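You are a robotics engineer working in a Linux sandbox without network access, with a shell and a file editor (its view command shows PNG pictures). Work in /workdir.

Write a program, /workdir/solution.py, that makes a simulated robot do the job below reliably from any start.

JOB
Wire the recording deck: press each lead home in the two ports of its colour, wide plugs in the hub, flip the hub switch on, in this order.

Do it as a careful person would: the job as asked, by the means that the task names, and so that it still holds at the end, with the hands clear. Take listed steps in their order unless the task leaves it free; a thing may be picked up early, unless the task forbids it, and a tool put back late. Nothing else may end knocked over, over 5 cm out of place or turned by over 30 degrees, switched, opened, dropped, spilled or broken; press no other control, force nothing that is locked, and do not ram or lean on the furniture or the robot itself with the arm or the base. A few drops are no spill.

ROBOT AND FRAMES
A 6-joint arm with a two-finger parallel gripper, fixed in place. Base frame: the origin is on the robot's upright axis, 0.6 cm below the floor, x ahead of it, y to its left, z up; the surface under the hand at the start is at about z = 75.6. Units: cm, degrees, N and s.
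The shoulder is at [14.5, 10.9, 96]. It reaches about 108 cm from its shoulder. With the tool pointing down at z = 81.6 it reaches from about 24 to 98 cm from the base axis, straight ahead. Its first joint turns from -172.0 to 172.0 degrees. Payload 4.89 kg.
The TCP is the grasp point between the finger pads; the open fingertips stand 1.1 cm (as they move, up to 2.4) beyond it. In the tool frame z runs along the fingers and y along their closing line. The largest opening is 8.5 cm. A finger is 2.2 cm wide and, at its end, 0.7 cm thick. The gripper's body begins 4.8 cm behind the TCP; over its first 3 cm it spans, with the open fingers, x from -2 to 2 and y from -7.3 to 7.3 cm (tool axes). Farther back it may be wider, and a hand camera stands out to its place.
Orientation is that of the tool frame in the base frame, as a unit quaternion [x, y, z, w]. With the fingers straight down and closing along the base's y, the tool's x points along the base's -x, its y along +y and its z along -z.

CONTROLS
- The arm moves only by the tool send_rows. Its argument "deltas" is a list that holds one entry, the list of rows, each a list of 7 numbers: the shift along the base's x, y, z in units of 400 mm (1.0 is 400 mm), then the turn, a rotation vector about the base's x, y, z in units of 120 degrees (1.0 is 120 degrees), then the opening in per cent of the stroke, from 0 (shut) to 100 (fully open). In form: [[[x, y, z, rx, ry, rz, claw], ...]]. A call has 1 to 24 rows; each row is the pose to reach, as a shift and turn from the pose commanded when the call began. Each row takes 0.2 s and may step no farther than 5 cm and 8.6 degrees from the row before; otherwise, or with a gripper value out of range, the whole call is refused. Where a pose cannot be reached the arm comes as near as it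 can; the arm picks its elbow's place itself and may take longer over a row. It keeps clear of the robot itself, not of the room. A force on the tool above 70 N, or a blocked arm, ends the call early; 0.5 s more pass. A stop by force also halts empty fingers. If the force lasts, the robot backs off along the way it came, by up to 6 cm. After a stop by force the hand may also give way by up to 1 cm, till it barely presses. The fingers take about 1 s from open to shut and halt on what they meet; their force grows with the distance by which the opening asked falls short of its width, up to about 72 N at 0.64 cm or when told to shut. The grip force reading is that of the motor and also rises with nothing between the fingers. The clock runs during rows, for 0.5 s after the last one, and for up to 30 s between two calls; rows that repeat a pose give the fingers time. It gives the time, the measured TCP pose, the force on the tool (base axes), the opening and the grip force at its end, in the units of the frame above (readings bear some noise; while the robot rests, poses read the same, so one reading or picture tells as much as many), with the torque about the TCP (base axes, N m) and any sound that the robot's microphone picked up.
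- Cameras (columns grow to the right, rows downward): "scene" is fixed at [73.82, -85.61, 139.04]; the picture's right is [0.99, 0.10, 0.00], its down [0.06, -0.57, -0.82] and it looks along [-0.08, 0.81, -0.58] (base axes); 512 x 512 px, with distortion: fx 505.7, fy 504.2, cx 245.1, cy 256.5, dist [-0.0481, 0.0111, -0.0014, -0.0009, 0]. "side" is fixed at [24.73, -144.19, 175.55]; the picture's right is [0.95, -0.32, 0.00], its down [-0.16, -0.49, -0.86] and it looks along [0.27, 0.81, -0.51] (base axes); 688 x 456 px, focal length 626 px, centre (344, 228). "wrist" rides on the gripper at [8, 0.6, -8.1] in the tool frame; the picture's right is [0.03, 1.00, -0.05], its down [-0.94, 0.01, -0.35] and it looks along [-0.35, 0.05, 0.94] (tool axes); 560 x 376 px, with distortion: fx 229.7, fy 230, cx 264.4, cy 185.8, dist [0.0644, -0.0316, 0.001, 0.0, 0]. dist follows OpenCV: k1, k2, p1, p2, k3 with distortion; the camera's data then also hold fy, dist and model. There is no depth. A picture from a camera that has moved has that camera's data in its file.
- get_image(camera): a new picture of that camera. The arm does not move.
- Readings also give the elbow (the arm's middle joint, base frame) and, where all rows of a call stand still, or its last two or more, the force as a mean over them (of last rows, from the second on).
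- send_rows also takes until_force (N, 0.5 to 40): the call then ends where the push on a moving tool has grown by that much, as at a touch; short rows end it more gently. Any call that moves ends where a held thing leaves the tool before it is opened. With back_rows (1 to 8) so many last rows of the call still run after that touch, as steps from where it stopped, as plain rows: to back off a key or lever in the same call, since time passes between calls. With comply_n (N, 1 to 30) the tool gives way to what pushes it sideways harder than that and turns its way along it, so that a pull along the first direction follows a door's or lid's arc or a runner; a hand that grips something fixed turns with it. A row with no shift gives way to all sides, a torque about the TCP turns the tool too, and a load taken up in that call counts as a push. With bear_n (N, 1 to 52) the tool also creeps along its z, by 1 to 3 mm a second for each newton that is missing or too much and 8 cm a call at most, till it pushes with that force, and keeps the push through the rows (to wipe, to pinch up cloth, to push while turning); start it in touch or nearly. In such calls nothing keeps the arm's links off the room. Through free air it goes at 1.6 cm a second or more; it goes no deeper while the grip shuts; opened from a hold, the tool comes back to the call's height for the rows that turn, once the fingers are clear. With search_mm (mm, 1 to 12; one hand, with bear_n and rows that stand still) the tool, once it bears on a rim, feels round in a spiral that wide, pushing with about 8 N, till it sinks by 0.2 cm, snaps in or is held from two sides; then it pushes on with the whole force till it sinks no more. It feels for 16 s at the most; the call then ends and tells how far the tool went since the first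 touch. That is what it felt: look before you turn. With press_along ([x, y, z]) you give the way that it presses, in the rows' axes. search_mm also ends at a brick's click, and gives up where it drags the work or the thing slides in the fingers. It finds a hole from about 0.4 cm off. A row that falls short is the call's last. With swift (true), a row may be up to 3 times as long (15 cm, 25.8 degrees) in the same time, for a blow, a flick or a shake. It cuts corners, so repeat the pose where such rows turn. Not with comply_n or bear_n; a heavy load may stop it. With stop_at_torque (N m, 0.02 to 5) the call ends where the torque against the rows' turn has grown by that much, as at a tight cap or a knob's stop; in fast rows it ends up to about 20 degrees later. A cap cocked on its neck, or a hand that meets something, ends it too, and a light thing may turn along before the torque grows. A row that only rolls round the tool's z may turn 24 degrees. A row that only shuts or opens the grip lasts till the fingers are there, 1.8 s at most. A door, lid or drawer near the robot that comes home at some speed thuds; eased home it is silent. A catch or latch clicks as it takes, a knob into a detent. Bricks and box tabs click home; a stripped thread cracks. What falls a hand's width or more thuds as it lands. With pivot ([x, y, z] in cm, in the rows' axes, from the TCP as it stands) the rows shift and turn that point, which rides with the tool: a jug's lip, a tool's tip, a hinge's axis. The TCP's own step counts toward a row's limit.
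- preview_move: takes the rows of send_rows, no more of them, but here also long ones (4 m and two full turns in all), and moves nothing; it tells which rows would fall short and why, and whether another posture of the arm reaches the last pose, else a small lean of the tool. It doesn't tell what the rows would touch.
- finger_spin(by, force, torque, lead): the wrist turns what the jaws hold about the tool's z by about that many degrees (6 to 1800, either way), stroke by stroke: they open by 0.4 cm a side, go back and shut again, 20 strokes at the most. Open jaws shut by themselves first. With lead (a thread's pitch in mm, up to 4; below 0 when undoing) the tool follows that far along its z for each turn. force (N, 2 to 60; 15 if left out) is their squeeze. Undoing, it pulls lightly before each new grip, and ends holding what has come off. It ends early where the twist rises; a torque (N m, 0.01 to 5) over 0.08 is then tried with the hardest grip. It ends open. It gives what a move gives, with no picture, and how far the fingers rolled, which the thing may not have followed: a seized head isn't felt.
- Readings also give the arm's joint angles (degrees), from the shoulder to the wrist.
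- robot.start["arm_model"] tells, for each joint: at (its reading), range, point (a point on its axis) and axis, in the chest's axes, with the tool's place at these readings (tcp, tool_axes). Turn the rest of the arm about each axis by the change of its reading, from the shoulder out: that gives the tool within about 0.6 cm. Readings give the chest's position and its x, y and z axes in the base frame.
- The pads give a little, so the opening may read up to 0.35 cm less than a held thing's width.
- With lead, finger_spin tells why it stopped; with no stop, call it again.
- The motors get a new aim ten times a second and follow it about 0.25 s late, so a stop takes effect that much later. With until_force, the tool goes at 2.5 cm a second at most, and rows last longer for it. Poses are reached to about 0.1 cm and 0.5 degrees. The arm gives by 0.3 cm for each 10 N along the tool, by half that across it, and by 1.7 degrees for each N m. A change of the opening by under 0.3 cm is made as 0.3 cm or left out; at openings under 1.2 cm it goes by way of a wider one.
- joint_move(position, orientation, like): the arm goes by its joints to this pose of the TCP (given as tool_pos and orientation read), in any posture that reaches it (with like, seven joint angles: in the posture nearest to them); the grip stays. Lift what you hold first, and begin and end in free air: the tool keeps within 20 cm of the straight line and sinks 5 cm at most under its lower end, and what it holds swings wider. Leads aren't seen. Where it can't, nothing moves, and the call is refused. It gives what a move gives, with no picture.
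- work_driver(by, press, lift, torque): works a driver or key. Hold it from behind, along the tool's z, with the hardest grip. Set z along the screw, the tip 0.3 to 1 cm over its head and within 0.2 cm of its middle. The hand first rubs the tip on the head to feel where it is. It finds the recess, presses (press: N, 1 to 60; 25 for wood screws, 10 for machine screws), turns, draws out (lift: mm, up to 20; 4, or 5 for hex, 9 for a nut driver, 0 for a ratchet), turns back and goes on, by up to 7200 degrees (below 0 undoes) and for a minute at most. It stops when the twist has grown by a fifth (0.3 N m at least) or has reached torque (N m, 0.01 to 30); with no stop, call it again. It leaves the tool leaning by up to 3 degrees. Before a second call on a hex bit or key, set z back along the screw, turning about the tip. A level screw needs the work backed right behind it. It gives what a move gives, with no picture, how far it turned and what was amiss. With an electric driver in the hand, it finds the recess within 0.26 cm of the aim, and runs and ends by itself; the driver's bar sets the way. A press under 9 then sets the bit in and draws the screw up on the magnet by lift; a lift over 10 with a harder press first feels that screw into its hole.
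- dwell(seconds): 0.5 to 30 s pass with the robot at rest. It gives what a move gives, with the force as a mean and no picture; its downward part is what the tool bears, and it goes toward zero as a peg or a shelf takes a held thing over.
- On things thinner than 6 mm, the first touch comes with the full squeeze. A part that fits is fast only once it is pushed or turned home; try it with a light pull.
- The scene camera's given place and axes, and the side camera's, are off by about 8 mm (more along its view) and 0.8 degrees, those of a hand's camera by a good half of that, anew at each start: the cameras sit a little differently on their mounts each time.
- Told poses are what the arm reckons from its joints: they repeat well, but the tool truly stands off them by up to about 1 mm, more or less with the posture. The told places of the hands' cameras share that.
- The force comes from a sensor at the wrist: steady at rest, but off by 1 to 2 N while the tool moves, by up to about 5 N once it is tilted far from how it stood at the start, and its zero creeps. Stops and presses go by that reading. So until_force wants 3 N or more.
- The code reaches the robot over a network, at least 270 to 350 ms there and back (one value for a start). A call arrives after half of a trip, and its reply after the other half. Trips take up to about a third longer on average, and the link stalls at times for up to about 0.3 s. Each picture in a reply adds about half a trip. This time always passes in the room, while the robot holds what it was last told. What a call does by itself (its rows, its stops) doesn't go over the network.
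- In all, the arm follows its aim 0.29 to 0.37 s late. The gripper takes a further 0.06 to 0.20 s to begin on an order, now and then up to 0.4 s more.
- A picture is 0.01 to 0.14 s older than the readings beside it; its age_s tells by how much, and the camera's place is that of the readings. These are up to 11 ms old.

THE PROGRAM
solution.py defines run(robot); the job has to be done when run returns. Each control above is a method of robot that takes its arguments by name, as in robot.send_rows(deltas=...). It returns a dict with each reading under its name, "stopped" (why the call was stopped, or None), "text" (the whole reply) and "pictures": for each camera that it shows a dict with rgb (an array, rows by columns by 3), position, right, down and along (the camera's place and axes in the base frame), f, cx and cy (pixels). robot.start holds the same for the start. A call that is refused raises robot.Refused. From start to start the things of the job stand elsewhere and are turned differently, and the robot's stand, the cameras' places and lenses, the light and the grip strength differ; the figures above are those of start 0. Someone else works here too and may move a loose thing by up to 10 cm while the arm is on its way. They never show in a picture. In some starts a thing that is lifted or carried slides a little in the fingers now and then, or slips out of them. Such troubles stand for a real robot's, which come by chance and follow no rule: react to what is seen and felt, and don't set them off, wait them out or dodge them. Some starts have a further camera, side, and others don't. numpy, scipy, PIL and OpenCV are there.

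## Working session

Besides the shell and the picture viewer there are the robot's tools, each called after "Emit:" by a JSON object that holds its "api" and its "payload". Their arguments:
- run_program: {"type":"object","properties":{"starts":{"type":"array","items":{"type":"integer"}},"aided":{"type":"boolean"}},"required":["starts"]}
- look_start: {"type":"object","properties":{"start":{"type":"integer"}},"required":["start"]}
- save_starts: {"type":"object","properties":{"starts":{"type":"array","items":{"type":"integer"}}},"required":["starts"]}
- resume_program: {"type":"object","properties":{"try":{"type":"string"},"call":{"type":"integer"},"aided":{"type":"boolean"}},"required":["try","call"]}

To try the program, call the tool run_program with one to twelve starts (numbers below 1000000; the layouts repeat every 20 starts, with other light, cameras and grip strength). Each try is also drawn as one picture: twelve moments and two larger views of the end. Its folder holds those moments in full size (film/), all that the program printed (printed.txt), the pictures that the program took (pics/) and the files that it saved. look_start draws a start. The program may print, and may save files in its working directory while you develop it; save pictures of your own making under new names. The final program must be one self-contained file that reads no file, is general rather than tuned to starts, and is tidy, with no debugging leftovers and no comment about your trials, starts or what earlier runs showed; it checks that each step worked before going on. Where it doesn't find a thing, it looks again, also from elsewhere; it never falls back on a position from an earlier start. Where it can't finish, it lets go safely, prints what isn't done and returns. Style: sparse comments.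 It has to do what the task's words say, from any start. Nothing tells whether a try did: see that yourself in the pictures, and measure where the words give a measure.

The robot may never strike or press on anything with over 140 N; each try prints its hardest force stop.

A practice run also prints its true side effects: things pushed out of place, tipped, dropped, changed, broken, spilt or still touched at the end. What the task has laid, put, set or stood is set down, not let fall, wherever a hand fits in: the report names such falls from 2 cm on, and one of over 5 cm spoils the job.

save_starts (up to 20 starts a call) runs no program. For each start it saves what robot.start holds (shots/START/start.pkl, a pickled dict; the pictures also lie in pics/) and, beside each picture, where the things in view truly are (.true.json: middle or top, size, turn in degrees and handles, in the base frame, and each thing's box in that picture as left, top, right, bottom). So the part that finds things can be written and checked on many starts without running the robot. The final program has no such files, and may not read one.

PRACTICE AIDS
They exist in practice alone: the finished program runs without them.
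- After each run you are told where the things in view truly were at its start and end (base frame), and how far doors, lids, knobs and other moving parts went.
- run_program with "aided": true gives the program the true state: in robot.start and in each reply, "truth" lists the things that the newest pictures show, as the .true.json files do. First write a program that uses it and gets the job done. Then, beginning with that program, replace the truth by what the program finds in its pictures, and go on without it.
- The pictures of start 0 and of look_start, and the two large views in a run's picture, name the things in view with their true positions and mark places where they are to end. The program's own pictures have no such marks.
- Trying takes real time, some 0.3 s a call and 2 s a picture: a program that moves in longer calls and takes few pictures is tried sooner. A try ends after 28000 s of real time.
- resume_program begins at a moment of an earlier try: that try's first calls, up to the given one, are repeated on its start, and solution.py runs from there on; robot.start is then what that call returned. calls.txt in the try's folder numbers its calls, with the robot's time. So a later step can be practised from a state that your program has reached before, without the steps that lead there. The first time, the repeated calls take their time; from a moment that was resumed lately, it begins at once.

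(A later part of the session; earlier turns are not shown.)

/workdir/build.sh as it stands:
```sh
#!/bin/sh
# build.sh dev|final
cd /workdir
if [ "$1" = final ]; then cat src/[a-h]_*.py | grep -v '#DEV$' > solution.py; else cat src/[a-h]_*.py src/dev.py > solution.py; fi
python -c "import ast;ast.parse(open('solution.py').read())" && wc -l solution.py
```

```bash
cd /workdir && sed -n 1,420p src/g_job.py
```

```text
CARRY_Z = 4.4
CARRY_X = -8.0
CLEAR_Z = 6.0
TRAVEL_Z = 10.5
HANGING_Z = 29.0
TURNING_Y = 19.0
PROBE_FORCE, PRESS_FORCE = 8.0, 26.0
SLEEVE_GAP, CORD_GAP = 0.8, 0.08
WALL_ROLL = 10.0
SLIDER_TOP = 7.0
ROUNDS = 60
# Stations for looking: the camera's place and the tool's lean.
OVERVIEW = [(-17, y, 22, -21) if k % 2 else (-14, y, 21, 0) for k, y in enumerate(np.linspace(-28, 24, 7))]
WIDE_SEARCH = [(-23, y, 24, -21) for y in (24, 8, -9, -26, -38)] + [(-10, y, 22, 0) for y in (-36, -19, -2, 15)]
LAYING_X = -4.5
# For laying a loop down: the share of the way back, and the height of the fingertips.
LAYING_PATH = [(0, HANGING_Z - SHUT_REACH), (0, 22), (0.14, 20.5), (0.37, 18), (0.65, 14), (0.88, 7), (0.96, 4)]
NEAREST_WRIST, HAND_LENGTH = 32.0, 26.6
GLANCES = ((0, 0, 0), (0, -8, -6), (-6, 6, -3), (6, 0, 4))


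def mask_fixtures(view, deck):
    """Leaves in the view's free area only what may show loose leads."""
    mask = np.zeros(view.clear.shape, np.uint8)
    solids = [lattice((0.05, 7), (y, y + 4), (0, 7)).reshape(-1, 3) for y in range(-32, 32, 4)]
    solids += [seat(port)(part) for port in deck.seated for part in plug_parts(port.kind, 0.15)[:2]]
    for corners in solids:
        if ((corners - view.pose.p) @ view.pose.R[:, 2]).min() > 1:
            paint(view, corners, mask)
    view.free = view.clear * (1 - mask)
    return view


def best_fit(plug, views, spread, changes):
    """The best of several fits that begin at these changes of the plug's pose."""
    fits = [fit_plug(plug._replace(pose=plug.pose * change), views, plug.pose, spread) for change in changes]
    fits = [fit._replace(score=fit.score * coverage(fit, views, body_points(fit.kind)) ** 0.5) for fit in fits]
    return max(fits, key=lambda fit: fit.score - 0.15 * np.linalg.norm(fit.pose.p - plug.pose.p))


class Hand:
    """The moves that the job is made of."""

    def __init__(self, arm, deck):
        self.arm, self.deck = arm, deck

    def route(self, goal, **options):
        """Goes to the goal, by way of the deck's middle where the hand would sweep the wall."""
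        here = self.arm.pose
        turn = heading(goal) - heading(here)
        if abs(turn) < 150 and all(self.deck.fits(pose, 2, WALL_Y + 0.5) for pose in between(here, goal, 2, 8)):
            return self.arm.move(goal, **options)
        first, last = (pose.shifted(y=min(TURNING_Y - pose.p[1], 0)) for pose in (here, goal))
        halfway = Pose((first.p + last.p) / 2, attitude(heading(here) + turn / 2))
        return self.arm.move(first, halfway, last, goal, **options)

    def rise(self):
        """Takes the empty hand up, opening on the way; if a cord holds it back, it goes down and opens wider."""
        arm, here = self.arm, self.arm.pose
        if not self.deck.fits(here, arm.gap, WALL_Y - 0.5):
            here = Pose(here.p, rot("x", WALL_ROLL / 2) @ here.R)
        for gap in (None, 3, 6) if here.p[2] < TRAVEL_Z - 1 else ():
            if gap:
                arm.move(here.shifted(z=0.5), step=0.5, rest=4, gap=gap, until_force=6)
            clear = here.shifted(z=max(CLEAR_Z - here.p[2], 0))
            if not (arm.move(clear, step=1, rest=0, until_force=8)
                    or arm.move(here.shifted(z=TRAVEL_Z - here.p[2]), step=1, rest=0, until_force=8,
                                gap=max(arm.gap, 4.5 * self.deck.fits(clear, 4.5, WALL_Y + 0.5)))):
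                break
            note('   rise stopped', self.arm.force, extra(self.arm.reply)) #DEV

    def look_from(self, stations):
        self.rise()
        if abs(stations[0][1] - self.arm.pose.p[1]) > abs(stations[-1][1] - self.arm.pose.p[1]):
            stations = stations[::-1]
        views = []
        for *place, lean in stations:
            self.route(Pose(place, attitude(0, lean)) * Pose(-self.arm.mount.p), step=4.9, rest=2, gap=STROKE)
            views.append(self.arm.look())
        return views

    def descend(self, tool, gap, leeway, landing=None):
        """Brings the open fingers down round something; False if they land too high."""
        arm = self.arm
        if landing:
            if not self.descend(landing, CORD_GAP, 0.3):
                return False
            stopped = arm.move(tool.shifted(z=landing.p[2] - tool.p[2]), step=0.3, until_force=6)
            arm.move(gap=gap, rest=4)
        else:
            self.route(tool.shifted(z=5.5), gap=gap, rest=0 if arm.gap < gap + 3.5 else 3)
            stopped = arm.move(tool.shifted(z=1.2), step=0.5, rest=0, until_force=6)
        if not stopped:
            arm.move(tool, step=0.25, until_force=5)
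        note('   landed', arm.pose.p - tool.p, extra(arm.reply)) #DEV
        return arm.pose.p[2] - tool.p[2] < leeway

    def shut(self, gap):
        """Shuts the fingers, gently if a gap is asked; True if they hold something."""
        self.arm.move(gap=gap, rest=3)
        note('   shut', self.arm.reply['opening'], self.arm.reply['gripper_force'], extra(self.arm.reply)) #DEV
        if self.holding:
            return True
        self.release()
        return False

    @property
    def holding(self):
        return self.arm.reply["opening"] > self.arm.gap + 0.06 and self.arm.gap <= CORD_GAP

    def carry(self, goal):
        """Takes what is held to the goal, low over the deck; False if it snags or slips out."""
        here = self.arm.pose
        lifted = here.shifted(x=min(CARRY_X + 2 - here.p[0], 0), z=max(goal.p[2] - here.p[2], 0))
        stopped = (self.arm.move(lifted, step=0.5, rest=0, until_force=9)
                   or self.route(goal, step=2, rest=2, until_force=9))
        note('   carried', self.arm.force, self.arm.reply['opening'], extra(self.arm.reply)) #DEV
        return not stopped

    def release(self):
        self.arm.move(gap=max(self.arm.reply["opening"] + 0.7, 1.3), rest=3)

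    def lower(self, height):
        """Sets what is held down on the deck right below and lets go."""
        here = self.arm.pose
        self.arm.move(here.shifted(z=height - here.p[2]), step=0.4, until_force=5)
        self.release()

    def let_go(self):
        if self.holding:
            self.lower(SHUT_REACH + 0.2)
        self.rise()

    def lay_loop(self, lead, place, goal):
        """Lifts a lead by the bend held at this place and lays it at the goal, plugs first.

        A crossed lead is turned round; its bend is then let go tilted, so that the cord isn't wrung."""
        arm, gripped = self.arm, self.arm.pose
        top = gripped.shifted(*(lead.ends.mean(0) - place.p)[:2] / 2, HANGING_Z - gripped.p[2])
        top.p[1] = min(top.p[1], max(gripped.p[1], TURNING_Y))
        if arm.move(top, step=2, rest=0, until_force=7) and np.linalg.norm(arm.force) > 3:
            note('   snagged', arm.pose.p, arm.force, extra(arm.reply)) #DEV
            arm.move(gripped.shifted(z=2), step=1)
            self.lower(gripped.p[2] + 0.2)
            return
        turned = self.deck.crossed(lead, place)
        note('   up', arm.reply['opening'], arm.force, 'flip', turned, extra(arm.reply)) #DEV
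        hold = hand_at((0, 0), 0, heading(place.inv() * gripped) + 180 * turned, 0)
        while goal[1] > 0 and not self.deck.fits(Pose(goal) * hold, PINCH_GAP):
            goal = goal - (0, 0.5, 0)
        room = (np.linalg.norm(arm.frame(goal)[:2]) - NEAREST_WRIST) / HAND_LENGTH
        tilt = rot("y", -turned * np.degrees(np.arcsin(np.clip(room, 0, 0.85))))
        path = [Pose((LAYING_X + share * (goal[0] - LAYING_X), goal[1], z), tilt) * hold for share, z in LAYING_PATH]
        arm.move(top, step=1.5, rest=0)
        self.route(Pose(path[0].p - (4, 0, 0), hold.R), step=2.2, rest=0)
        arm.move(path[0], step=0.8, turn=5, rest=4)
        arm.move(*path[1:], step=1.3, rest=0)
        note('   laid', arm.pose.p - path[-1].p, arm.reply['opening'], arm.reply['joint angles'][3], extra(arm.reply)) #DEV
        if turned:
            self.release()
            arm.move(arm.pose * Pose((0, 0, -4)), Pose(goal + (0, 0, TRAVEL_Z + 2), hold.R), step=1, rest=0)
        else:
            arm.move(Pose(goal + (0, 0, 1.2)) * hold, step=1.3, rest=0)
            self.lower(SHUT_REACH + 0.2)

    def push(self, home, tip):
        """Feels the tip in, then pushes once briskly and further by steps; True if the plug has entered.

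        It stops where the light deck gives way instead of the port."""
        arm, onset, last = self.arm, None, np.inf
        depth = max(arm.pose.p[0] - home.p[0] + 0.1, 0.15 - tip)
        for _ in range(14):
            stopped = arm.move(home.shifted(x=depth), step=0.2, rest=2)
            reached, force = arm.pose.p[0] - home.p[0], -arm.force[0]
            note(f'      {depth:.2f}', arm.pose.p - home.p, arm.force, arm.reply['opening'], extra(arm.reply)) #DEV
            if arm.heard("snap") or force > PRESS_FORCE or reached > 0.7:
                break
            if stopped or (force > PROBE_FORCE and reached < 0.22 - tip):
                return False
            if onset is None and force > 4 and reached > -0.58:
                onset = max(reached - force / 30, -0.72)
                depth = onset + 0.8
                arm.move(home.shifted(x=onset, z=-0.25), step=0.2, rest=2)
                arm.send([home.shifted(x=x, z=-0.25) for x in (onset + 1.4, depth, depth)])
                note(f'      jab {onset:.2f}', arm.pose.p - home.p, arm.force, extra(arm.reply)) #DEV
                if arm.heard("snap"):
                    break
            elif onset is not None and force > 3:
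                if reached > onset + 0.7 and force < last + 3:
                    break
                last = force
            depth += np.clip(0.25 - reached, 0.25, 0.35)
        return True

    def press(self, port, hold, search):
        """Brings the held plug before its port and pushes it in; True if it has entered."""
        arm, roll = self.arm, 0
        if not self.deck.admits(port, hold, 0.4):
            return False
        for _ in range(3):
            home = seat(port) * Pose(R=rot("x", roll)) * hold.inv()
            before = home.shifted(x=-port.kind.tip - 0.4)
            above = before.shifted(x=-0.3, z=max(arm.pose.p[2] - before.p[2], 0))
            if not arm.move(above, before, step=0.5, until_force=5):
                break
            note('   blocked', arm.pose.p - before.p, arm.force, extra(arm.reply)) #DEV
            roll = by_wall(port) * min(roll + 2 + 8 * abs(before.p[1] - arm.pose.p[1]), 7)
        else:
            return False
        if search:
            arm.move(rest=3, bear_n=9, search_mm=6, press_along=arm.frame.R[:, 0].tolist())
            arm.aim = arm.measured()
            note('   search', arm.pose.p - home.p, arm.force, arm.reply['opening'], extra(arm.reply, 100)) #DEV
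            if arm.heard("snap"):
                return True
            home = home.shifted(0, *(arm.pose.p - home.p)[1:])
        return self.push(home, port.kind.tip)

    def lever(self, port, middle):
        """Presses home a plug that lies between the open fingers, its middle at this x; True if it snaps in.

        The fingers tip forward against its shoulders while their ends pin the light deck down."""
        arm, latched = self.arm, self.arm.latched
        edge, roll = Pose((-PAD_HALF, 0, SHUT_REACH)), WALL_ROLL * by_wall(port)

        def stance(x, z, lean=0.0):
            return Pose((x, port.y + (PORT_Z - z) * np.radians(roll), z), attitude(0, lean, roll)) * edge.inv()

        x = middle - BODY_HALF - 0.7
        arm.move(stance(x, PORT_Z - 0.2), step=0.4, until_force=7)
        tell(self, port, 'back') #DEV
        arm.move(stance(x, -0.3), step=0.25, until_force=4, gap=2.4 if abs(port.y) < HUB_HALF else 3)
        tell(self, port, 'down') #DEV
        arm.move(stance(x, (arm.pose * edge).p[2] + 0.15), gap=SLEEVE_GAP, rest=4)
        arm.move(stance(x, -0.4), step=0.1, until_force=4)
        z = (arm.pose * edge).p[2] + 0.1
        for bearing in (1.5, 2.2, 2.2) if z < 0.75 else ():
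            if not arm.move(stance(x, z), stance(x + 1.5, z), step=0.1, until_force=6) or arm.latched > latched:
                break
            x = (arm.pose * edge).p[0]
            tell(self, port, 'touch') #DEV
            for lean in range(0, -19, -3):
                if lean < -10 and not self.deck.fits(stance(x, 0, lean), SLEEVE_GAP, np.inf):
                    break
                arm.move(stance(x, z, lean).shifted(z=-bearing), step=0.3, turn=1.5, rest=2)
                note(f'      lever {lean}', (arm.pose * edge).p - (0, port.y, 0), arm.force, leverage(arm), extra(arm.reply)) #DEV
                if arm.latched > latched or arm.force[0] < -PRESS_FORCE:
                    break
            if arm.latched > latched:
                arm.move(stance(x - 0.1, z + 0.2), step=0.4, turn=4, rest=0)
                break
            # A plug that droops jams: its shoulders are stroked upward before the next go.
            arm.move(stance(x - 0.1, z), step=0.4, turn=4)
            arm.move(stance(x + 1, z), step=0.1, until_force=6)
            x = (arm.pose * edge).p[0] - 0.4
            arm.move(stance(x + 0.5, z), stance(x + 0.5, z + 0.5), stance(x, z + 0.5), step=0.1)
            tell(self, port, 'lifted') #DEV
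        return arm.latched > latched

    def secure(self, port, middle):
        """Levers a plug home, or else pulls lightly on it and lays it down if it comes; True if it is fast."""
        arm = self.arm
        if not self.lever(port, middle):
            behind = arm.pose.shifted(z=SHUT_REACH + 1.1 - arm.pose.p[2])
            arm.move(behind, step=0.3)
            if not self.shut(CORD_GAP):
                return False
            if not (arm.move(behind.shifted(x=-1.5), step=0.1, until_force=4) and self.holding) or arm.heard("pop"):
                self.carry(Pose((behind.p[0] - 6, min(port.y, 25), behind.p[2]), attitude()))
                self.lower(SHUT_REACH + 0.2)
                return False
            note('   holds') #DEV
        self.release()
        return True


class Job(Hand):
    """Looks the deck over, does one step, and so on, until every plug is seen in its port."""

    def __init__(self, arm, deck):
        super().__init__(arm, deck)
        self.setbacks, self.fumbles, self.shifts, self.levels = (Counter() for _ in range(4))
        self.tried, self.proven = [], set()
        self.views, self.tops, self.plugs, self.leads = [], {}, [], []

    def overview(self):
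        """Looks the deck over, and keeps the frame on it if it has slid."""
        arm, deck = self.arm, self.deck
        places = lattice(0, [port.y for port in deck.ports], PORT_Z)
        for glance in (None, *GLANCES, None):
            views = self.look_from(OVERVIEW)
            shift, agreeing = deck_shift(views, places)
            if agreeing >= 4:
                deck.frame = arm.frame = arm.frame * shift
                if agreeing >= 9 or abs(shift(places) - places).max() < 0.3:
                    return [read_colours(arm.place(view)) for view in views]
            elif glance:
                rough = sight_deck(arm, glance)
                deck.frame = arm.frame = rough.shifted(z=arm.frame.p[2] - rough.p[2])
        raise LookupError("the deck is out of sight")

    def plug_at(self, port, views):
        """The plug that the views show in this port, or None."""
        body = body_points(port.kind)
        views = sorted(views, key=lambda v: abs(v.pose.p[1] - port.y) - 30 * seen(v, seat(port)(body)).mean())[:3]
        plug = best_fit(Plug(port.colour, port.kind, seat(port), 0), views, (0.6, 0.08, 0.05, 2, 2, 2),
                        [Pose((x, 0, 0)) for x in (0, -0.5, -1)])
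        shown = [coverage(plug, [view], body) for view in views]
        note(f'   seat {port.colour} {port.y:.1f}', plug.pose.p - seat(port).p, round(plug.score, 2), np.array(shown)) if abs(plug.pose.p[0] + 1.35) > 0.14 or plug.score < 0.35 or max(shown) < 0.8 or min(shown) < 0.45 else 0 #DEV
        return plug if np.mean(shown) > (0.2 if self.arm.latched >= len(self.deck.seated) else 0.5) else None

    def check_seats(self, views):
        """Forgets plugs that have left their ports, and sees to one that has come loose; True if all are fast."""
        found = {port: plug for port in self.deck.seated if (plug := self.plug_at(port, views))}
        self.deck.seated = set(found)
        proud = {port: seat(port).p[0] - found[port].pose.p[0] for port in self.deck.seated - self.proven}
        port = max(proud, key=proud.get, default=None)
        if self.arm.latched >= len(found) or not port or proud[port] < 0.15 * len(self.proven) - 0.2:
            self.arm.latched, self.proven = len(found), set()
            return True
        note(f'  -> again {port.colour} {port.y:.1f}', round(proud[port], 2)) #DEV
        middle = found[port].pose.p[0]
        tool = Pose((middle, port.y, PORT_Z), rot("x", WALL_ROLL * by_wall(port))) * hand_at((-0.45, 0), -0.45, 0, 8)
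        if self.descend(tool, 2 * port.kind.half_width + 0.8, 0.3):
            if self.secure(port, middle):
                self.proven.add(port)
            else:
                self.deck.seated.remove(port)
        return False

    def draw_back(self):
        """Draws the deck back toward its first place, with the fingertips on a bare spot."""
        arm = self.arm
        spots = lattice(np.arange(-24.0, -9), np.arange(-29.0, 25), 0).reshape(-1, 3)
        ways = ((arm.frame.inv() * self.deck.first_frame)(spots) - spots)[:, :2]
        crowd = on_map(cv2.blur(sum(self.tops.values()), (40, 40)), spots)
        best = np.argmax(np.linalg.norm(ways, axis=1) + 0.1 * abs(spots[:, 1]) - 50 * crowd)
        tool = hand_at(spots[best, :2], 0, 0, 0)
        note('  -> draw back', spots[best], ways[best]) #DEV
        if self.descend(tool, CORD_GAP, 0.2):
            way = ways[best] * (1 + 0.6 / np.linalg.norm(ways[best]))
            arm.move(tool.shifted(z=-2.2), tool.shifted(*way, -2.2), step=0.3)
            note('   drawn', arm.pose.p - tool.p, arm.force, extra(arm.reply)) #DEV
            arm.move(arm.pose.shifted(z=1), step=0.5)

    def read_leads(self, views):
        """Finds the leads that aren't wired yet; True if all of them are in sight."""
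        self.views = [mask_fixtures(view, self.deck) for view in views]
        self.tops = top_maps(self.views)
        self.plugs = find_plugs(self.views, self.tops, self.deck.vacant)
        colours = sorted({port.colour for port in self.deck.vacant})
        self.leads = [lead for c in colours if (lead := find_lead(c, self.tops[c], self.plugs))]
        return len(self.leads) == len(colours)

    def grasp_for(self, plug, port, close=(), seen_as=None):
        others = [other for other in self.plugs if other is not plug]
        return plan_grasp(seen_as or plug, port, others, [*close, *self.views], self.deck, self.tried)

    def options(self, lead):
        """The lead's loose plugs, each with a cost, its port and its grasp, the best first."""
        ports = sorted((port for port in self.deck.vacant if port.colour == lead.colour), key=lambda p: p.y)
        options, crossing = [], 0.9 if self.deck.crossed(lead) else 4
        for plug in sorted(lead.plugs, key=lambda plug: plug.pose.p[1]):
            port = next(port for port in ports if port.kind == plug.kind)
            ports.remove(port)
            grasp = self.grasp_for(plug, port)
            cost = grasp.cost + 0.01 * abs(plug.pose.p[1] - port.y) + 0.5 * self.setbacks[port]
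            if not grasp.firm:
                cost += 0.5 * free_spots(plug.colour, plug.pose.p, self.leads, self.tops, self.deck)[1][0]
            for mate in (other for other in lead.plugs if other is not plug):
                before, after = plug.pose.p[1] - mate.pose.p[1], port.y - mate.pose.p[1]
                cost += grasp.firm * (3 * ramp(abs(after), 3.5, 1.5) + (before * after < 0) * crossing
                                      + 0.08 * max(abs(after) - 18, 0))
            note(f'   {plug.kind.name}', plug.pose.p, f'{plug.pose.yaw:.0f} score {plug.score:.2f} grasp {grasp.cost:.1f} cost {cost:.1f}') #DEV
            if grasp.cost < 6:
                options.append((cost, plug, port, grasp))
        return sorted(options, key=lambda option: option[0])

    def pick(self, plug, port, grasp):
        """Looks again from close by and grips the plug; returns it with the grasp used, or None."""
        arm = self.arm
        self.route(grasp.tool.shifted(z=TRAVEL_Z - grasp.tool.p[2]), gap=4.5, rest=0)
        arm.move(grasp.tool.shifted(z=5.5), step=2, rest=2)
        close = mask_fixtures(read_colours(arm.look()), self.deck)
        again = best_fit(plug, [close], (0.4, 0.4, 0.03, 1, 1, 12), [Pose()])
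        note('   close', (plug.pose.inv() * again.pose).p, round(again.pose.yaw - plug.pose.yaw), round(again.score, 2)) #DEV
        if again.score < 0.2:
            return None
        grasp = self.grasp_for(plug, port, [close], again)
        if not grasp.tool:
            return None
        show_grasp(self, again, grasp, close) #DEV
        leeway, gap = (0.45, 0) if grasp.on_body else (0.25, CORD_GAP)
        if self.descend(grasp.tool, grasp.gap + 0.05, leeway, grasp.landing) and self.shut(gap):
            return again, grasp
        return None

    def lay_aside(self, plug, gripped):
        """Lays the plug down in a free place, pointing at the ports as far as the wrist allows."""
        hold = plug.pose.inv() * gripped
        level = plug.pose.p[2] - on_ground(plug.pose.p)[2]
        spots = free_spots(plug.colour, plug.pose.p, self.leads, self.tops, self.deck)[0]
        for spot, share in product(spots, (1, 0.7, 0.4, 0)):
            turn = -share * plug.pose.yaw
            tool = Pose((*spot[:2], level), rot("z", turn) @ plug.pose.R) * hold
            if abs(heading(gripped) + turn) < 175 and self.deck.fits(tool, 2.4):
                note('   aside', spot[:2], share) #DEV
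                self.carry(tool.shifted(z=CARRY_Z - 1))
                break
        self.lower(gripped.p[2] + 0.05)

    def held(self, plug, hold):
        """The plug's pose in the tool frame, corrected if a new picture shows that it has slid."""
        view = read_colours(self.arm.look())
        plug = plug._replace(pose=self.arm.pose * hold)
        changes = [Pose((x, 0, 0), rot("y", pitch)) for x in (0, -0.6, 0.6) for pitch in (0, -15, 15)]
        kept = best_fit(plug, [view], (0.08, 0.05, 0.03, 1, 1.5, 2), [Pose()])
        slid = best_fit(plug, [view], (0.3, 0.05, 0.06, 1, 5, 2), changes)
```

```bash
cd /workdir && sed -n 420,900p src/g_job.py; cat src/dev.py; cat src/x10.py
```

```text
        slid = best_fit(plug, [view], (0.3, 0.05, 0.06, 1, 5, 2), changes)
        fit = slid if slid.score > max(kept.score + 0.05, 0.4) else kept
        show_held(self, kept, hold, slid, view) #DEV
        return centred(fit.pose, self.arm.pose)

    def wire(self, plug, port, grasp):
        """One go at a plug: it ends in its port or on the deck. True if that was the plan."""
        arm = self.arm
        picked = self.pick(plug, port, grasp)
        if not picked:
            return False
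        (plug, grasp), gripped = picked, arm.pose
        askew = abs(arm.reply["opening"] - 2 * plug.kind.half_width) > min(0.06 + 0.015 * self.setbacks[port], 0.15)
        if grasp.landing:
            arm.move(gripped.shifted(*-2.2 * direction(plug.pose.yaw), 0.3), step=0.4, rest=0, until_force=6)
        if askew or not grasp.firm:
            self.lay_aside(plug, gripped)
            return not grasp.firm
        hold = centred(plug.pose, gripped)
        waiting = Pose((CARRY_X, min(port.y, 25), CARRY_Z)) * hold.inv()
        if not self.carry(waiting) or arm.reply["opening"] < 0.8:
            self.lower(gripped.p[2])
            return False
        latched = arm.latched
        for search in (False, True):
            hold = self.held(plug, hold)
            if self.press(port, hold, search) or arm.move(arm.pose.shifted(x=-2.5), step=0.4, until_force=11):
                arm.move(arm.pose)
                self.release()
                if arm.latched > latched or self.secure(port, (arm.pose * hold).p[0]):
                    self.deck.seated.add(port)
                    self.proven = {port}
                return port in self.deck.seated
            arm.move(waiting, step=1, rest=2)
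        self.lay_aside(plug, gripped)
        return False

    def pinch(self, lead, wish):
        """Grips the cord near where the wish costs least; returns that place, or None."""
        x, y, _ = lead.cord[wish(lead.cord).argmin()]
        close = read_colours(self.look_from([(min(x, -11), min(y, 24), 19, -18)])[0])
        cost, place, tool, gap = plan_pinch(lead, wish, close, self.deck, self.tried)
        note(f'   pinch {cost:.1f}', np.array([x, y]), *((place.p, round(place.yaw), round(heading(tool))) if tool else ())) #DEV
        if cost > 4:
            return None
        show_pinch(tool, close, gap) #DEV
        self.tried.append(tool)
        return place if self.descend(tool, gap, 0.5) and self.shut(CORD_GAP) else None

    def relocate(self, lead, middle, leeway):
        """Moves a whole lead, by the bend of its loop, to about this y."""
        reach = distance_to(lead.ends, lead.cord)
        bend = reach[reach < LOOP_LENGTH + 3].max()
        goal = loop_place(lead.colour, middle, leeway, self.tops)
        note(f'  -> move {lead.colour}', goal[:2]) #DEV
        self.shifts[lead.colour] += 1
        self.fumbles[lead.colour] = 0
        place = self.pinch(lead, lambda points: 0.6 * abs(distance_to(lead.ends, points) - bend))
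        if place:
            self.lay_loop(lead, place, goal)
        return bool(place)

    def tug(self, lead):
        """Draws an end that can't be made out or reached into the open, by its cord."""
        note(f'  -> tug {lead.colour}') #DEV
        place = self.pinch(lead, lambda points: 0.2 * abs(distance_to(lead.ends, points) - 5))
        if place:
            gripped = self.arm.pose
            end = lead.ends[distance_to(place.p[None], lead.ends).argmin()]
            for spot in free_spots(lead.colour, end, self.leads, self.tops, self.deck)[0]:
                tool = gripped.shifted(*(spot - end)[:2])
                if self.deck.fits(tool, PINCH_GAP):
                    self.carry(tool.shifted(z=CARRY_Z))
                    break
            self.lower(gripped.p[2] + 0.05)
        return bool(place)

    def advance(self, lead, piled):
        """Does the next step toward wiring this lead; True if it went as planned."""
        options, span = self.options(lead), self.deck.span(lead.colour)
        if not self.deck.begun(lead.colour) and self.shifts[lead.colour] < 4 + self.setbacks[lead.colour] / 2:
            easy = sum(grasp.cost < 1 for *_, grasp in options) == 2
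            awkward = self.deck.crossed(lead) or self.fumbles[lead.colour] > 1
            if remote(lead.lane, span) > 0.75 or awkward or (piled and not easy and self.deck.open(span)):
                near_end = span[abs(span - lead.lane.mean()).argmin()]
                return self.relocate(lead, span.mean() if self.deck.open(span) else near_end, 8)
        if not options:
            return self.tug(lead)
        _, plug, port, grasp = options[0]
        note(f'  -> {plug.kind.name} {plug.colour} to {port.y:.1f}') #DEV
        if self.wire(plug, port, grasp):
            return True
        self.setbacks[port] += 1
        self.fumbles[port.colour] += 1
        self.tried.append(grasp.tool)
        return False

    def step(self):
        leads = self.leads
        levels = np.array([self.levels[lead.colour] for lead in leads])
        efforts = np.array([1 + 0.5 * self.shifts[lead.colour] + (lead.cord[:, 1].max() > 28) for lead in leads])
        lead, berth = plan_work(leads, levels, efforts, self.deck)
        if berth is None:
            done = self.advance(lead, any(touch(lead, other) > 0.5 for other in leads if other is not lead))
        else:
            done = self.relocate(lead, berth, 2.5)
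        if done:
            self.levels[lead.colour] = max(self.levels.values(), default=0) + 1
        else:
            note('   FAILED') #DEV
            self.setbacks[lead.colour] += 1

    def wire_all(self):
        for _ in range(ROUNDS):
            views = self.overview()
            note(f'round {_} call {ncalls()} t {self.arm.reply["time"]:.0f} seated {len(self.deck.seated)} latched {self.arm.latched} slid {self.deck.slid:.1f}') #DEV
            keep_state(self) #DEV
            if not self.check_seats(views):
                continue
            in_sight = self.read_leads(views)
            show_round(self, views, self.plugs) #DEV
            if self.deck.slid > 2.5 + 0.15 * self.shifts["deck"]:
                self.shifts["deck"] += 1
                self.draw_back()
                continue
            if not self.deck.vacant:
                return True
            if _ >= DEV_ROUNDS: return False #DEV
            if not in_sight:
                self.read_leads(views + [read_colours(view) for view in self.look_from(WIDE_SEARCH)])
            if not self.leads:
                break
            self.step()
        return False

    def find_slider(self):
        """The middle of the red slider on top of the hub, or None."""
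        cells = lattice(np.arange(1, 6.5, CELL), np.arange(-HUB_HALF, HUB_HALF, CELL), SLIDER_TOP - 0.2)
        views = []
        for stations in ([(-2, y, 23, -10) for y in (0, -12)], [(-6, y, 26, 0) for y in (-6, 6)]):
            views += [read_colours(view) for view in self.look_from(stations)]
            blobs, count = ndimage.label(hull(views, cells, lambda v: v.member["red"]) > 0.5)
            sizes = np.bincount(blobs.ravel())[1:]
            if count and sizes.max() > 50:
                note('  slider', cells[blobs == sizes.argmax() + 1].mean(0), sizes) #DEV
                return cells[blobs == sizes.argmax() + 1].mean(0)
        return None

    def switch_on(self):
        arm = self.arm
        first = slider = self.find_slider()
        for force in (12, 25, 40):
            if slider is None:
                break
            beside = Pose((slider[0], slider[1] + 2.2, SLIDER_TOP - 1.2 + SHUT_REACH), attitude())
            arm.move(beside.shifted(z=4), gap=0, rest=5)
            arm.move(beside, step=0.5, until_force=5)
            arm.move(beside.shifted(y=first[1] - slider[1] - 5.5), step=0.2, until_force=force)
            note('  pushed', arm.pose.p - beside.p, arm.force, extra(arm.reply)) #DEV
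            arm.move(arm.pose.shifted(y=0.6))
            slider = self.find_slider()
            if slider is not None and first[1] - slider[1] > 2:
                return True
        return False


def read_ports(arm):
    """Surveys the deck from close by; its ports, or None unless all twelve are made out."""
    places, views = survey(arm)
    if len(places) != PORT_COUNT:
        return None
    middle = Pose((0, places[3:9, 1].mean(), 0))
    arm.frame = arm.frame * middle
    views = [read_colours(arm.place(view)) for view in views]
    ports = []
    for place in middle.inv()(places):
        colour = label_colour(views, place)
        ports.append(Port(colour, LEADS[colour][int(abs(place[1]) > HUB_HALF)], place[1]))
    return ports if len({(port.colour, abs(port.y) > HUB_HALF) for port in ports}) == PORT_COUNT else None


def sight_deck(arm, glance):
    """A rough frame for the deck, as seen from high above."""
    arm.move(arm.frame.inv() * arm.home * Pose(glance), rest=2, gap=STROKE)
    return find_deck([arm.picture("scene"), arm.picture("wrist")])


def locate(arm):
    """Sets the arm's frame on the deck and returns the deck, looking from elsewhere if need be."""
    for glance in GLANCES:
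        arm.frame, arm.mount_fix = sight_deck(arm, glance), Pose()
        if ports := read_ports(arm):
            return Deck(arm.frame, ports)
    return None


def run(robot):
    arm = Arm(robot)
    deck = locate(arm)
    if not deck:
        print("Not done: the ports could not be made out; no lead is wired and the hub is off.")
        return
    job, switched = Job(arm, deck), False
    register(job) #DEV
    try:
        switched = job.wire_all() and job.switch_on()
        if switched and arm.latched < PORT_COUNT:
            job.wire_all()
    except (LookupError, robot.Refused) as trouble:
        print("Stopped:", trouble)
        note(_tb.format_exc()) #DEV
    job.let_go()
    for port in deck.vacant:
        print(f"Not done: a {port.kind.name} {port.colour} plug is not in its port.")
    if arm.latched < len(deck.seated):
        print("Not done: a plug has not snapped home.")
    if not switched:
        print("Not done: the hub is not switched on.")


import pickle as _pk, traceback as _tb
from PIL import Image as _Im
np.set_printoptions(precision=2, suppress=True, linewidth=200)
DEV_ROUNDS = 30
_D = {'notes': None, 'job': None, 'robot': None, 'save': True}
def note(*a):
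    if _D['notes'] is None: _D['notes'] = open('notes.txt', 'w')
    print(*a, file=_D['notes'], flush=True)
class Logger:
    def __init__(s, robot):
        s._r = robot; s.start = robot.start; s.Refused = robot.Refused; s.log = [('start', {}, robot.start)]; s.truth = []
    def __getattr__(s, name):
        def call(**kw):
            r = getattr(s._r, name)(**kw)
            q = dict(r)
            if r.get('pictures'):
                q['pictures'] = {c: {**p, 'rgb': cv2.imencode('.png', np.asarray(p['rgb'], np.uint8))[1]} for c, p in r['pictures'].items()}
                s.truth = r.get('truth', [])
            else: q.pop('truth', None)
            s.log.append((name, kw, q))
            return r
        return call
def ncalls(): return len(_D['robot'].log) - 1
def register(job):
    _D['job'] = job; a = job.arm
    note('frame', a.frame.p, round(a.frame.yaw, 1), a.mount.p, ' '.join(f'{p.colour[0]}{p.y:.2f}' for p in job.deck.ports))
def extra(r, n=60):
    return [l[:n] for l in r['text'].split('\n') if not l.startswith(('chest', 'elbow', 'joint', 'time', 'tool_pos', 'orient', 'force', 'mean f', 'wrist_t', 'opening', 'gripper_f'))] or ''
def leverage(arm):
    e = arm.pose((-1.1, 0, 2.41)); F = np.array(arm.reply['force']) @ arm.frame.R
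    return f"P {-(np.array(arm.reply['wrist_torque']) @ arm.frame.R * 100 + np.cross(arm.pose.p - e, F))[1] / 2.8:.0f}"
def tell(self, port, s):
    arm = self.arm; t = ''
    if not _D['robot'].truth: return
    for q in arm.listen(arm.robot.get_image(camera='wrist'))['truth']:
        P = arm.frame.inv()(q['centre'])
        if q['name'] == f'{port.kind.name} {port.colour} plug' and abs(P[1] - port.y) < 2.5 and P[0] > -3.5:
            t = f"plug {P - (0, port.y, 0)} yaw {(q['yaw'] - arm.frame.yaw) % 180 - 90:.0f} tilt {q['tilt'] - 90}"
    note('     @' + s, arm.pose((-1.1, 0, 2.41)) - (0, port.y, 0), t)
def _true(plug):
    F = _D['job'].arm.frame
    T = [(F.inv() * Pose(t['centre'], rot('z', t['yaw'] + 90)) * Pose((2.1 - t['size'][2] / 2, 0, 0)), t['tilt']) for t in _D['robot'].truth if t['name'] == f'{plug.kind.name} {plug.colour} plug']
    if not T: return ''
    P, tilt = min(T, key=lambda t: np.linalg.norm(t[0].p - plug.pose.p))
    return f'true {plug.pose.inv()(P.p)} {wrap(P.yaw - plug.pose.yaw):.0f} tilt {tilt}'
def _draw(v, plugs, s):
    im = cv2.resize(np.clip(v.balanced * 70, 0, 255).astype(np.uint8), None, fx=s, fy=s, interpolation=cv2.INTER_CUBIC)
    for p in plugs:
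        for q in (v.project(p.pose(silhouette(p, v)[0])) + .5) * s - .5: cv2.circle(im, tuple(np.round(q).astype(int).tolist()), 0, (255, 0, 255), -1)
    return im
def _crop(im, q, name):
    if _D['save']: _Im.fromarray(cv2.getRectSubPix(im, (300, 300), (float(q[0]), float(q[1])))).save(f'd{ncalls():04d}_{name}.jpg', quality=90)
def show_grasp(job, plug, g, v):
    t = flat(plug.pose).inv() * g.tool
    note('   grasp', f'cost {g.cost:.2f} firm {g.firm} body {g.on_body} gap {g.gap:.2f}' + (f' PART {(g.landing.p - g.tool.p).round(1)}' if g.landing else ''), t((0, 0, SHUT_REACH)), f'skew {heading(t):.0f} lean {np.degrees(np.arcsin(-g.tool.R[2, 0])):.0f} z {plug.pose.p[2]:.2f}', _true(plug))
    im = _draw(v, [plug], 2)
    for s in (1, -1):
        c = g.tool([(x, s * (g.gap / 2 + y), SHUT_REACH) for x, y in ((-1.1, 0), (1.1, 0), (1.1, .72), (-1.1, .72))])
        cv2.polylines(im, [np.round(v.project(c) * 2).astype(np.int32)], True, (0, 255, 255))
    _crop(im, v.project(plug.pose((-1, 0, 0))) * 2, 'grasp')
def show_pinch(tool, v, gap):
    im = _draw(v, [], 2)
    for s in (1, -1):
        c = tool([(x, s * (gap / 2 + y), SHUT_REACH) for x, y in ((-1.1, 0), (1.1, 0), (1.1, .72), (-1.1, .72))])
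        cv2.polylines(im, [np.round(v.project(c) * 2).astype(np.int32)], True, (0, 255, 255))
    _crop(im, v.project(tool((0, 0, SHUT_REACH))) * 2, 'grasp')
def keep_state(job):
    a, d = job.arm, job.deck
    _D.setdefault('frames', []).append((ncalls(), a.frame.p, a.frame.R, [k for k, p in enumerate(d.ports) if p in d.seated]))
    _D.setdefault('levels', {})[ncalls()] = dict(job.levels), dict(job.shifts)
    if _D['save']: _pk.dump({'fix': (a.mount_fix.p, a.mount_fix.R), 'told': (a.told_mount.p, a.told_mount.R), 'ports': [(p.colour, p.y) for p in d.ports], 'frames': _D['frames'], 'levels': _D['levels']}, open('cal.pkl', 'wb'))
def show_held(job, plug, hold, fit, v):
    d = (job.arm.pose * hold).inv() * fit.pose
    note('   held', d.p, f'pitch {Rotation.from_matrix(d.R).as_rotvec(degrees=True)[1]:.1f} score {fit.score:.2f} kept {plug.score:.2f}', _true(fit))
    _crop(_draw(v, [fit], 3), v.project(fit.pose.p) * 3, 'held')
def show_round(job, views, plugs):
    cells = lattice(np.arange(-31, 3, .1), np.arange(-44, 36, .1), 0.5); tot = 0; wt = 1e-12
    for v in views:
        px = v.project(cells); s = cells - v.pose.p; w = (sample(v.clear, px) > .99) * (s[..., 2] ** 2 / (s ** 2).sum(-1)) ** 25
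        tot = tot + sample(v.balanced, px) * w[..., None]; wt = wt + w[..., None]
    im = np.clip(tot / wt * 70, 0, 255).astype(np.uint8)
    for p in plugs:
        c = p.pose([(x * 1.3, y * p.kind.half_width, 0) for x, y in ((-1, -1), (1, -1), (1.8, 0), (1, 1), (-1, 1))])
        cv2.polylines(im, [np.round((c[:, 1::-1] + (44, 31)) * 10).astype(np.int32)], True, (255, 0, 255))
    cv2.putText(im, f'call {ncalls()}', (5, 15), 0, .5, (255, 255, 255))
    if _D['save']: _Im.fromarray(im).save(f'd{ncalls():04d}_round.jpg', quality=90)
_run = run
def run(robot):
    _D['robot'] = robot = Logger(robot)
    try: _run(robot)
    except Exception: note(_tb.format_exc()); print('EXC')
    finally:
        if _D['save']: _pk.dump(robot.log, open('log.pkl', 'wb'))

def _tell(self, port, s):
    arm = self.arm
    r = arm.listen(arm.robot.get_image(camera='wrist')); t = ''; ref = []
    _Im.fromarray(np.asarray(r['pictures']['wrist']['rgb'], np.uint8)).save(f'x{ncalls():04d}.jpg')
    for q in r['truth']:
        P = arm.frame.inv()(q['centre'])
        if q['name'] == f'{port.kind.name} {port.colour} plug' and abs(P[1] - port.y) < 4:
            t = f"plug {P - (0, port.y, 0)} yaw {(q['yaw'] - arm.frame.yaw) % 180 - 90:.0f} tilt {q['tilt'] - 90}"
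        elif 'plug' in q['name'] and port.colour not in q['name'] and abs(P[1] - port.y) < 15: ref.append(P[0])
    print(s, f"t{arm.reply['time'] % 100:.1f}", arm.pose((-1.1, 0, 2.41)) - (0, port.y, 0), arm.force.round(0), leverage(arm), arm.reply['opening'], extra(arm.reply, 18), t, f'ref {np.mean(ref):.2f}')
def push2(self, home, tip):
    arm = self.arm
    port = min(self.deck.ports, key=lambda p: abs(p.y - home.p[1]))
    hold = home.inv() * seat(port)
    for depth in (-0.65, -0.3):
        arm.move(home.shifted(x=depth), step=0.2, rest=2)
    _tell(self, port, 'pushed')
    arm.reply = arm.robot.dwell(seconds=15); _tell(self, port, 'dwelt')
    for depth in (0, 0.3):
        arm.move(home.shifted(x=depth), step=0.2, rest=2); _tell(self, port, 'more')
    arm.send([home.shifted(x=1.3)] * 3); _tell(self, port, 'step')
    edge, roll = Pose((-PAD_HALF, 0, SHUT_REACH)), 0
    def stance(x, z, lean=0.0):
        return Pose((x, port.y + (PORT_Z - z) * np.radians(roll), z), attitude(0, lean, roll)) * edge.inv()
    x = (arm.pose * hold).p[0] - 0.65
    here, low, w = arm.pose, stance(x, 0.1), 2 * port.kind.half_width
    seq = [(here, w + 1.0), (here, w + 1.0), (between(here, low, 9, 5)[0], w + 1.0), (low, w + 1.0), (low, w + 1.0), (low, w - 0.25), (low, w - 0.25)]
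    rows = [[*((arm.frame * p).p - arm.aim.p) / 40, *Rotation.from_matrix((arm.frame * p).R @ arm.aim.R.T).as_rotvec(degrees=True) / 120, 100 * g / STROKE] for p, g in seq]
    arm.reply = arm.listen(arm.robot.send_rows(deltas=[np.array(rows).tolist()])); arm.aim = arm.frame * low; arm.gap = w - 0.25
    _tell(self, port, 'regrip')
    for lean in range(0, -19, -3):
        arm.move(stance(x + 0.15, 0.1, lean).shifted(z=-1.5), step=0.3, turn=1.5, rest=2)
        _tell(self, port, f'lean {lean}')
        if arm.heard('snap'): break
    raise LookupError
Hand.push = push2
def experiment(job):
    job.read_leads(job.overview()); job.step()
```

```bash
cd /workdir && cat mkres.py ed.py sm.py pu.py; ls runs | tail -30; cat runs/028*/printed.txt | cut -c1-220 | head -50
```

```text
# mkres.py EXPERIMENT|- ROUNDS run:call ...   (resume with call-1)
import sys,pickle,re,subprocess,numpy as np
from tools import log
exp,rounds=sys.argv[1],int(sys.argv[2]); S={}
for spec in sys.argv[3:]:
    run,c=spec.split(':'); c=int(c); C=pickle.load(open(f'runs/{run}/cal.pkl','rb')); L=log(run)
    n,p,R,seated=[f for f in C['frames'] if f[0]==c][0]
    latched=int(re.search(rf'call {c} .*latched (\d+)',open(f'runs/{run}/notes.txt').read())[1])
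    S[L[c-1][2]['time']]=dict(at=list(L[c-1][2]['tool_pos']),frame=(p.tolist(),R.tolist()),fix=[a.tolist() for a in C['fix']],told=[a.tolist() for a in C['told']],ports=[(k,float(y)) for k,y in C['ports']],
        seated=seated,latched=latched,levels=[{k:int(v) for k,v in d.items()} for d in C['levels'][c]],home=(list(L[0][2]['tool_pos']),list(L[0][2]['orientation'])))
subprocess.run(['./build.sh','dev'])
open('solution.py','a').write(f'''
DEV_ROUNDS = {rounds}
_S = {S!r}
def experiment(job):
    if job.wire_all(): print('switch', job.switch_on())
def _run(robot):
    s = _S[min(_S, key=lambda t: abs(t - robot.start['time']) / 20 + np.linalg.norm(np.subtract(_S[t]['at'], robot.start['tool_pos'])))]
    arm = Arm.__new__(Arm); arm.robot = robot; arm.reply = robot.start
    arm.aim = arm.measured(); arm.gap = robot.start['opening']; arm.latched = s['latched']
    arm.home = Pose(s['home'][0], Rotation.from_quat(s['home'][1]).as_matrix())
    arm.frame, arm.mount_fix, arm.told_mount = Pose(*s['frame']), Pose(*s['fix']), Pose(*s['told'])
    ports = [Port(k, LEADS[k][int(abs(y) > HUB_HALF)], y) for k, y in s['ports']]
    job = Job(arm, Deck(arm.frame, ports)); job.deck.seated = {{ports[k] for k in s['seated']}}
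    job.levels, job.shifts = map(Counter, s['levels'])
    register(job); experiment(job)
''' + (open(f'src/{exp}.py').read() if exp!='-' else ''))
def rep(name,old,new,count=1):
    p=f'/workdir/src/{name}.py'; s=open(p).read()
    assert old in s,('missing',old[:60])
    open(p,'w').write(s.replace(old,new,count))
def span(name,first,until,new):
    p=f'/workdir/src/{name}.py'; s=open(p).read()
    a=s.index(first); b=s.index(until,a+1) if until else len(s)
    open(p,'w').write(s[:a]+new+s[b:])
import sys,glob,re
def summary(d):
    t=open(d+'/notes.txt').read(); out=[]
    for r in re.split(r'\nround ',t)[1:]:
        call=r.split()[2]; m=re.search(r'-> (\w+) (\w+)(.*)',r)
        if not m: out.append(f'{call}:end'); continue
        s=m[1][0]+m[2][0].upper()
        if m[1]=='move': s+=f"{float(m[3].strip(' []').split()[1]):.0f}"
        g=re.search(r'grasp cost (\S+) firm (\w+) body (\w+)',r)
        if g: s+=('' if g[2]=='True' else 'b' if g[3]=='True' else 'c')+(f'{float(g[1]):.1f}' if float(g[1])>.7 else '')
        if 'PART' in r: s+='P'
        if 'snap' in r: s+='+'
        if re.search(r'jab.*snap',r): s+='J'
        if 'pop' in r: s+='POP'
        if 'search' in r: s+='S'
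        if ' lever ' in r: s+='L'
        if 'flip True' in r: s+='f'
        if 'rolled' in r: s+='R'
        if 'blocked' in r: s+='K'
        if 'snagged' in r: s+='G'
        if 'rise stopped' in r: s+='^'
        if 'thud' in r: s+='THUD'
        if re.search(r'carried.*stopped',r): s+='#'
        if 'aside' in r: s+='>'
        if 'FAILED' in r:
            last=[l.split()[0] for l in r.split('FAILED')[0].strip().split('\n') if l.split()[0] not in('aside','carried')][-1]
            s=f'{call}:{s}!{last}'
        elif '+' not in s: s=f'{call}:{s}'
        out.append(s)
    print(d.split('/')[-1],' '.join(out),'EXC' if 'Traceback' in t else '',open(d+'/printed.txt').read().strip()[-80:])
for d in sorted(glob.glob(f'/workdir/runs/{sys.argv[1]}*'),key=lambda d:int(d.split('start')[-1])): summary(d)
import sys,glob,re,numpy as np
num=lambda s:[float(x) for x in s.split()]
for d in sorted(glob.glob(f'/workdir/runs/{sys.argv[1]}*'),key=lambda d:int(d.split('start')[-1])):
    print(d.split('/')[-1])
    for r in re.split(r'\nround ',open(d+'/notes.txt').read())[1:]:
        m=re.search(r'-> (\w+) (\w+) to (\S+)',r); st=re.findall(r'\n      ((?:jab )?-?\d\.\d\d) \[(.*?)\] \[(.*?)\](.*)',r)
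        if not m or not st: continue
        lv=re.findall(r'lever (-?\d+) \[(.*?)\] \[(.*?)\] P (-?\d+)(.*)',r); sh=re.search(r'shift \[.*?\] \[(.*?)\]',r)
        if len(sys.argv)>2 and not lv: continue
        y=float(m[3]); s=num(sh[1]) if sh else [0,0,0]
        print(f' {m[1][0]}{m[2][0].upper()}{y:.0f}',' '.join('j'*('jab' in a[0])+f'{num(a[1])[0]:.1f}:{-num(a[2])[0]:.0f}' for a in st[-4:] if abs(num(a[2])[0])>2),'+' if 'snap' in st[-1][3] else '',
          f'L{sum(l[0]=="0" for l in lv)} {lv[-1][0]} P{max(int(l[3]) for l in lv)}'+('+' if 'snap' in lv[-1][4] else '!') if lv else '',f's{s[0]-s[2]*y/27:.1f}',end=' |')
    print()
015_start6
015_start7
015_start8
016_start0
017_start0
018_start0
018_start1
018_start13
018_start3
018_start4
018_start7
018_start8
018_start9
019_start4
020_start3
021_start4
022_start3
023_start4
024_start3
025_start3
026_start0
026_start1
026_start14
026_start15
026_start16
026_start3
026_start4
026_start7
027_start3
028_start4
pushed t98.2 [-1.14  0.03  2.36] [-7.  1.  0.] P -0 1.27  plug [-1.88  0.03  2.31] yaw 0 tilt 0 ref -5.94
dwelt t14.6 [-1.12  0.03  2.35] [-7.  1.  0.] P -0 1.27  plug [-1.88  0.03  2.31] yaw 0 tilt 0 ref -5.94
more t16.8 [-0.89  0.01  2.38] [-8.  1. -0.] P -2 1.27  plug [-1.68 -0.02  2.31] yaw 0 tilt 0 ref -5.76
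more t19.0 [-0.6  -0.02  2.34] [-8.  1.  0.] P 0 1.27  plug [-1.37  0.    2.31] yaw 0 tilt 0 ref -5.49
step t21.1 [ 0.49 -0.05  2.35] [-6. -1.  0.] P 1 1.27  plug [-0.25 -0.09  2.31] yaw 0 tilt 0 ref -4.60
regrip t24.9 [-0.87 -0.    0.11] [1. 0. 0.] P -2 1.27  plug [-0.23  0.01  2.21] yaw -1 tilt 3 ref -4.60
lean 0 t27.8 [-0.85 -0.02 -0.05] [-11.  -2.  29.] P -8 1.27  plug [-0.23  0.01  2.11] yaw -1 tilt 5 ref -4.60
lean -3 t30.2 [-0.86 -0.02 -0.02] [-11.  -2.  28.] P 9 1.27  plug [-0.23  0.01  2.11] yaw -1 tilt 5 ref -4.60
lean -6 t32.6 [-0.85 -0.01 -0.04] [-12.  -2.  28.] P 14 1.27  plug [-0.13 -0.02  2.11] yaw -1 tilt 5 ref -4.60
lean -9 t34.9 [-0.84 -0.02 -0.04] [-12.  -3.  28.] P 11 1.27  plug [-0.03 -0.05  2.11] yaw -1 tilt 5 ref -4.60
lean -12 t37.3 [-0.82  0.01 -0.05] [-12.  -3.  30.] P 12 1.27 ['heard: snap'] plug [ 0.06 -0.07  2.21] yaw -1 tilt 5 ref -4.60
EXC
```

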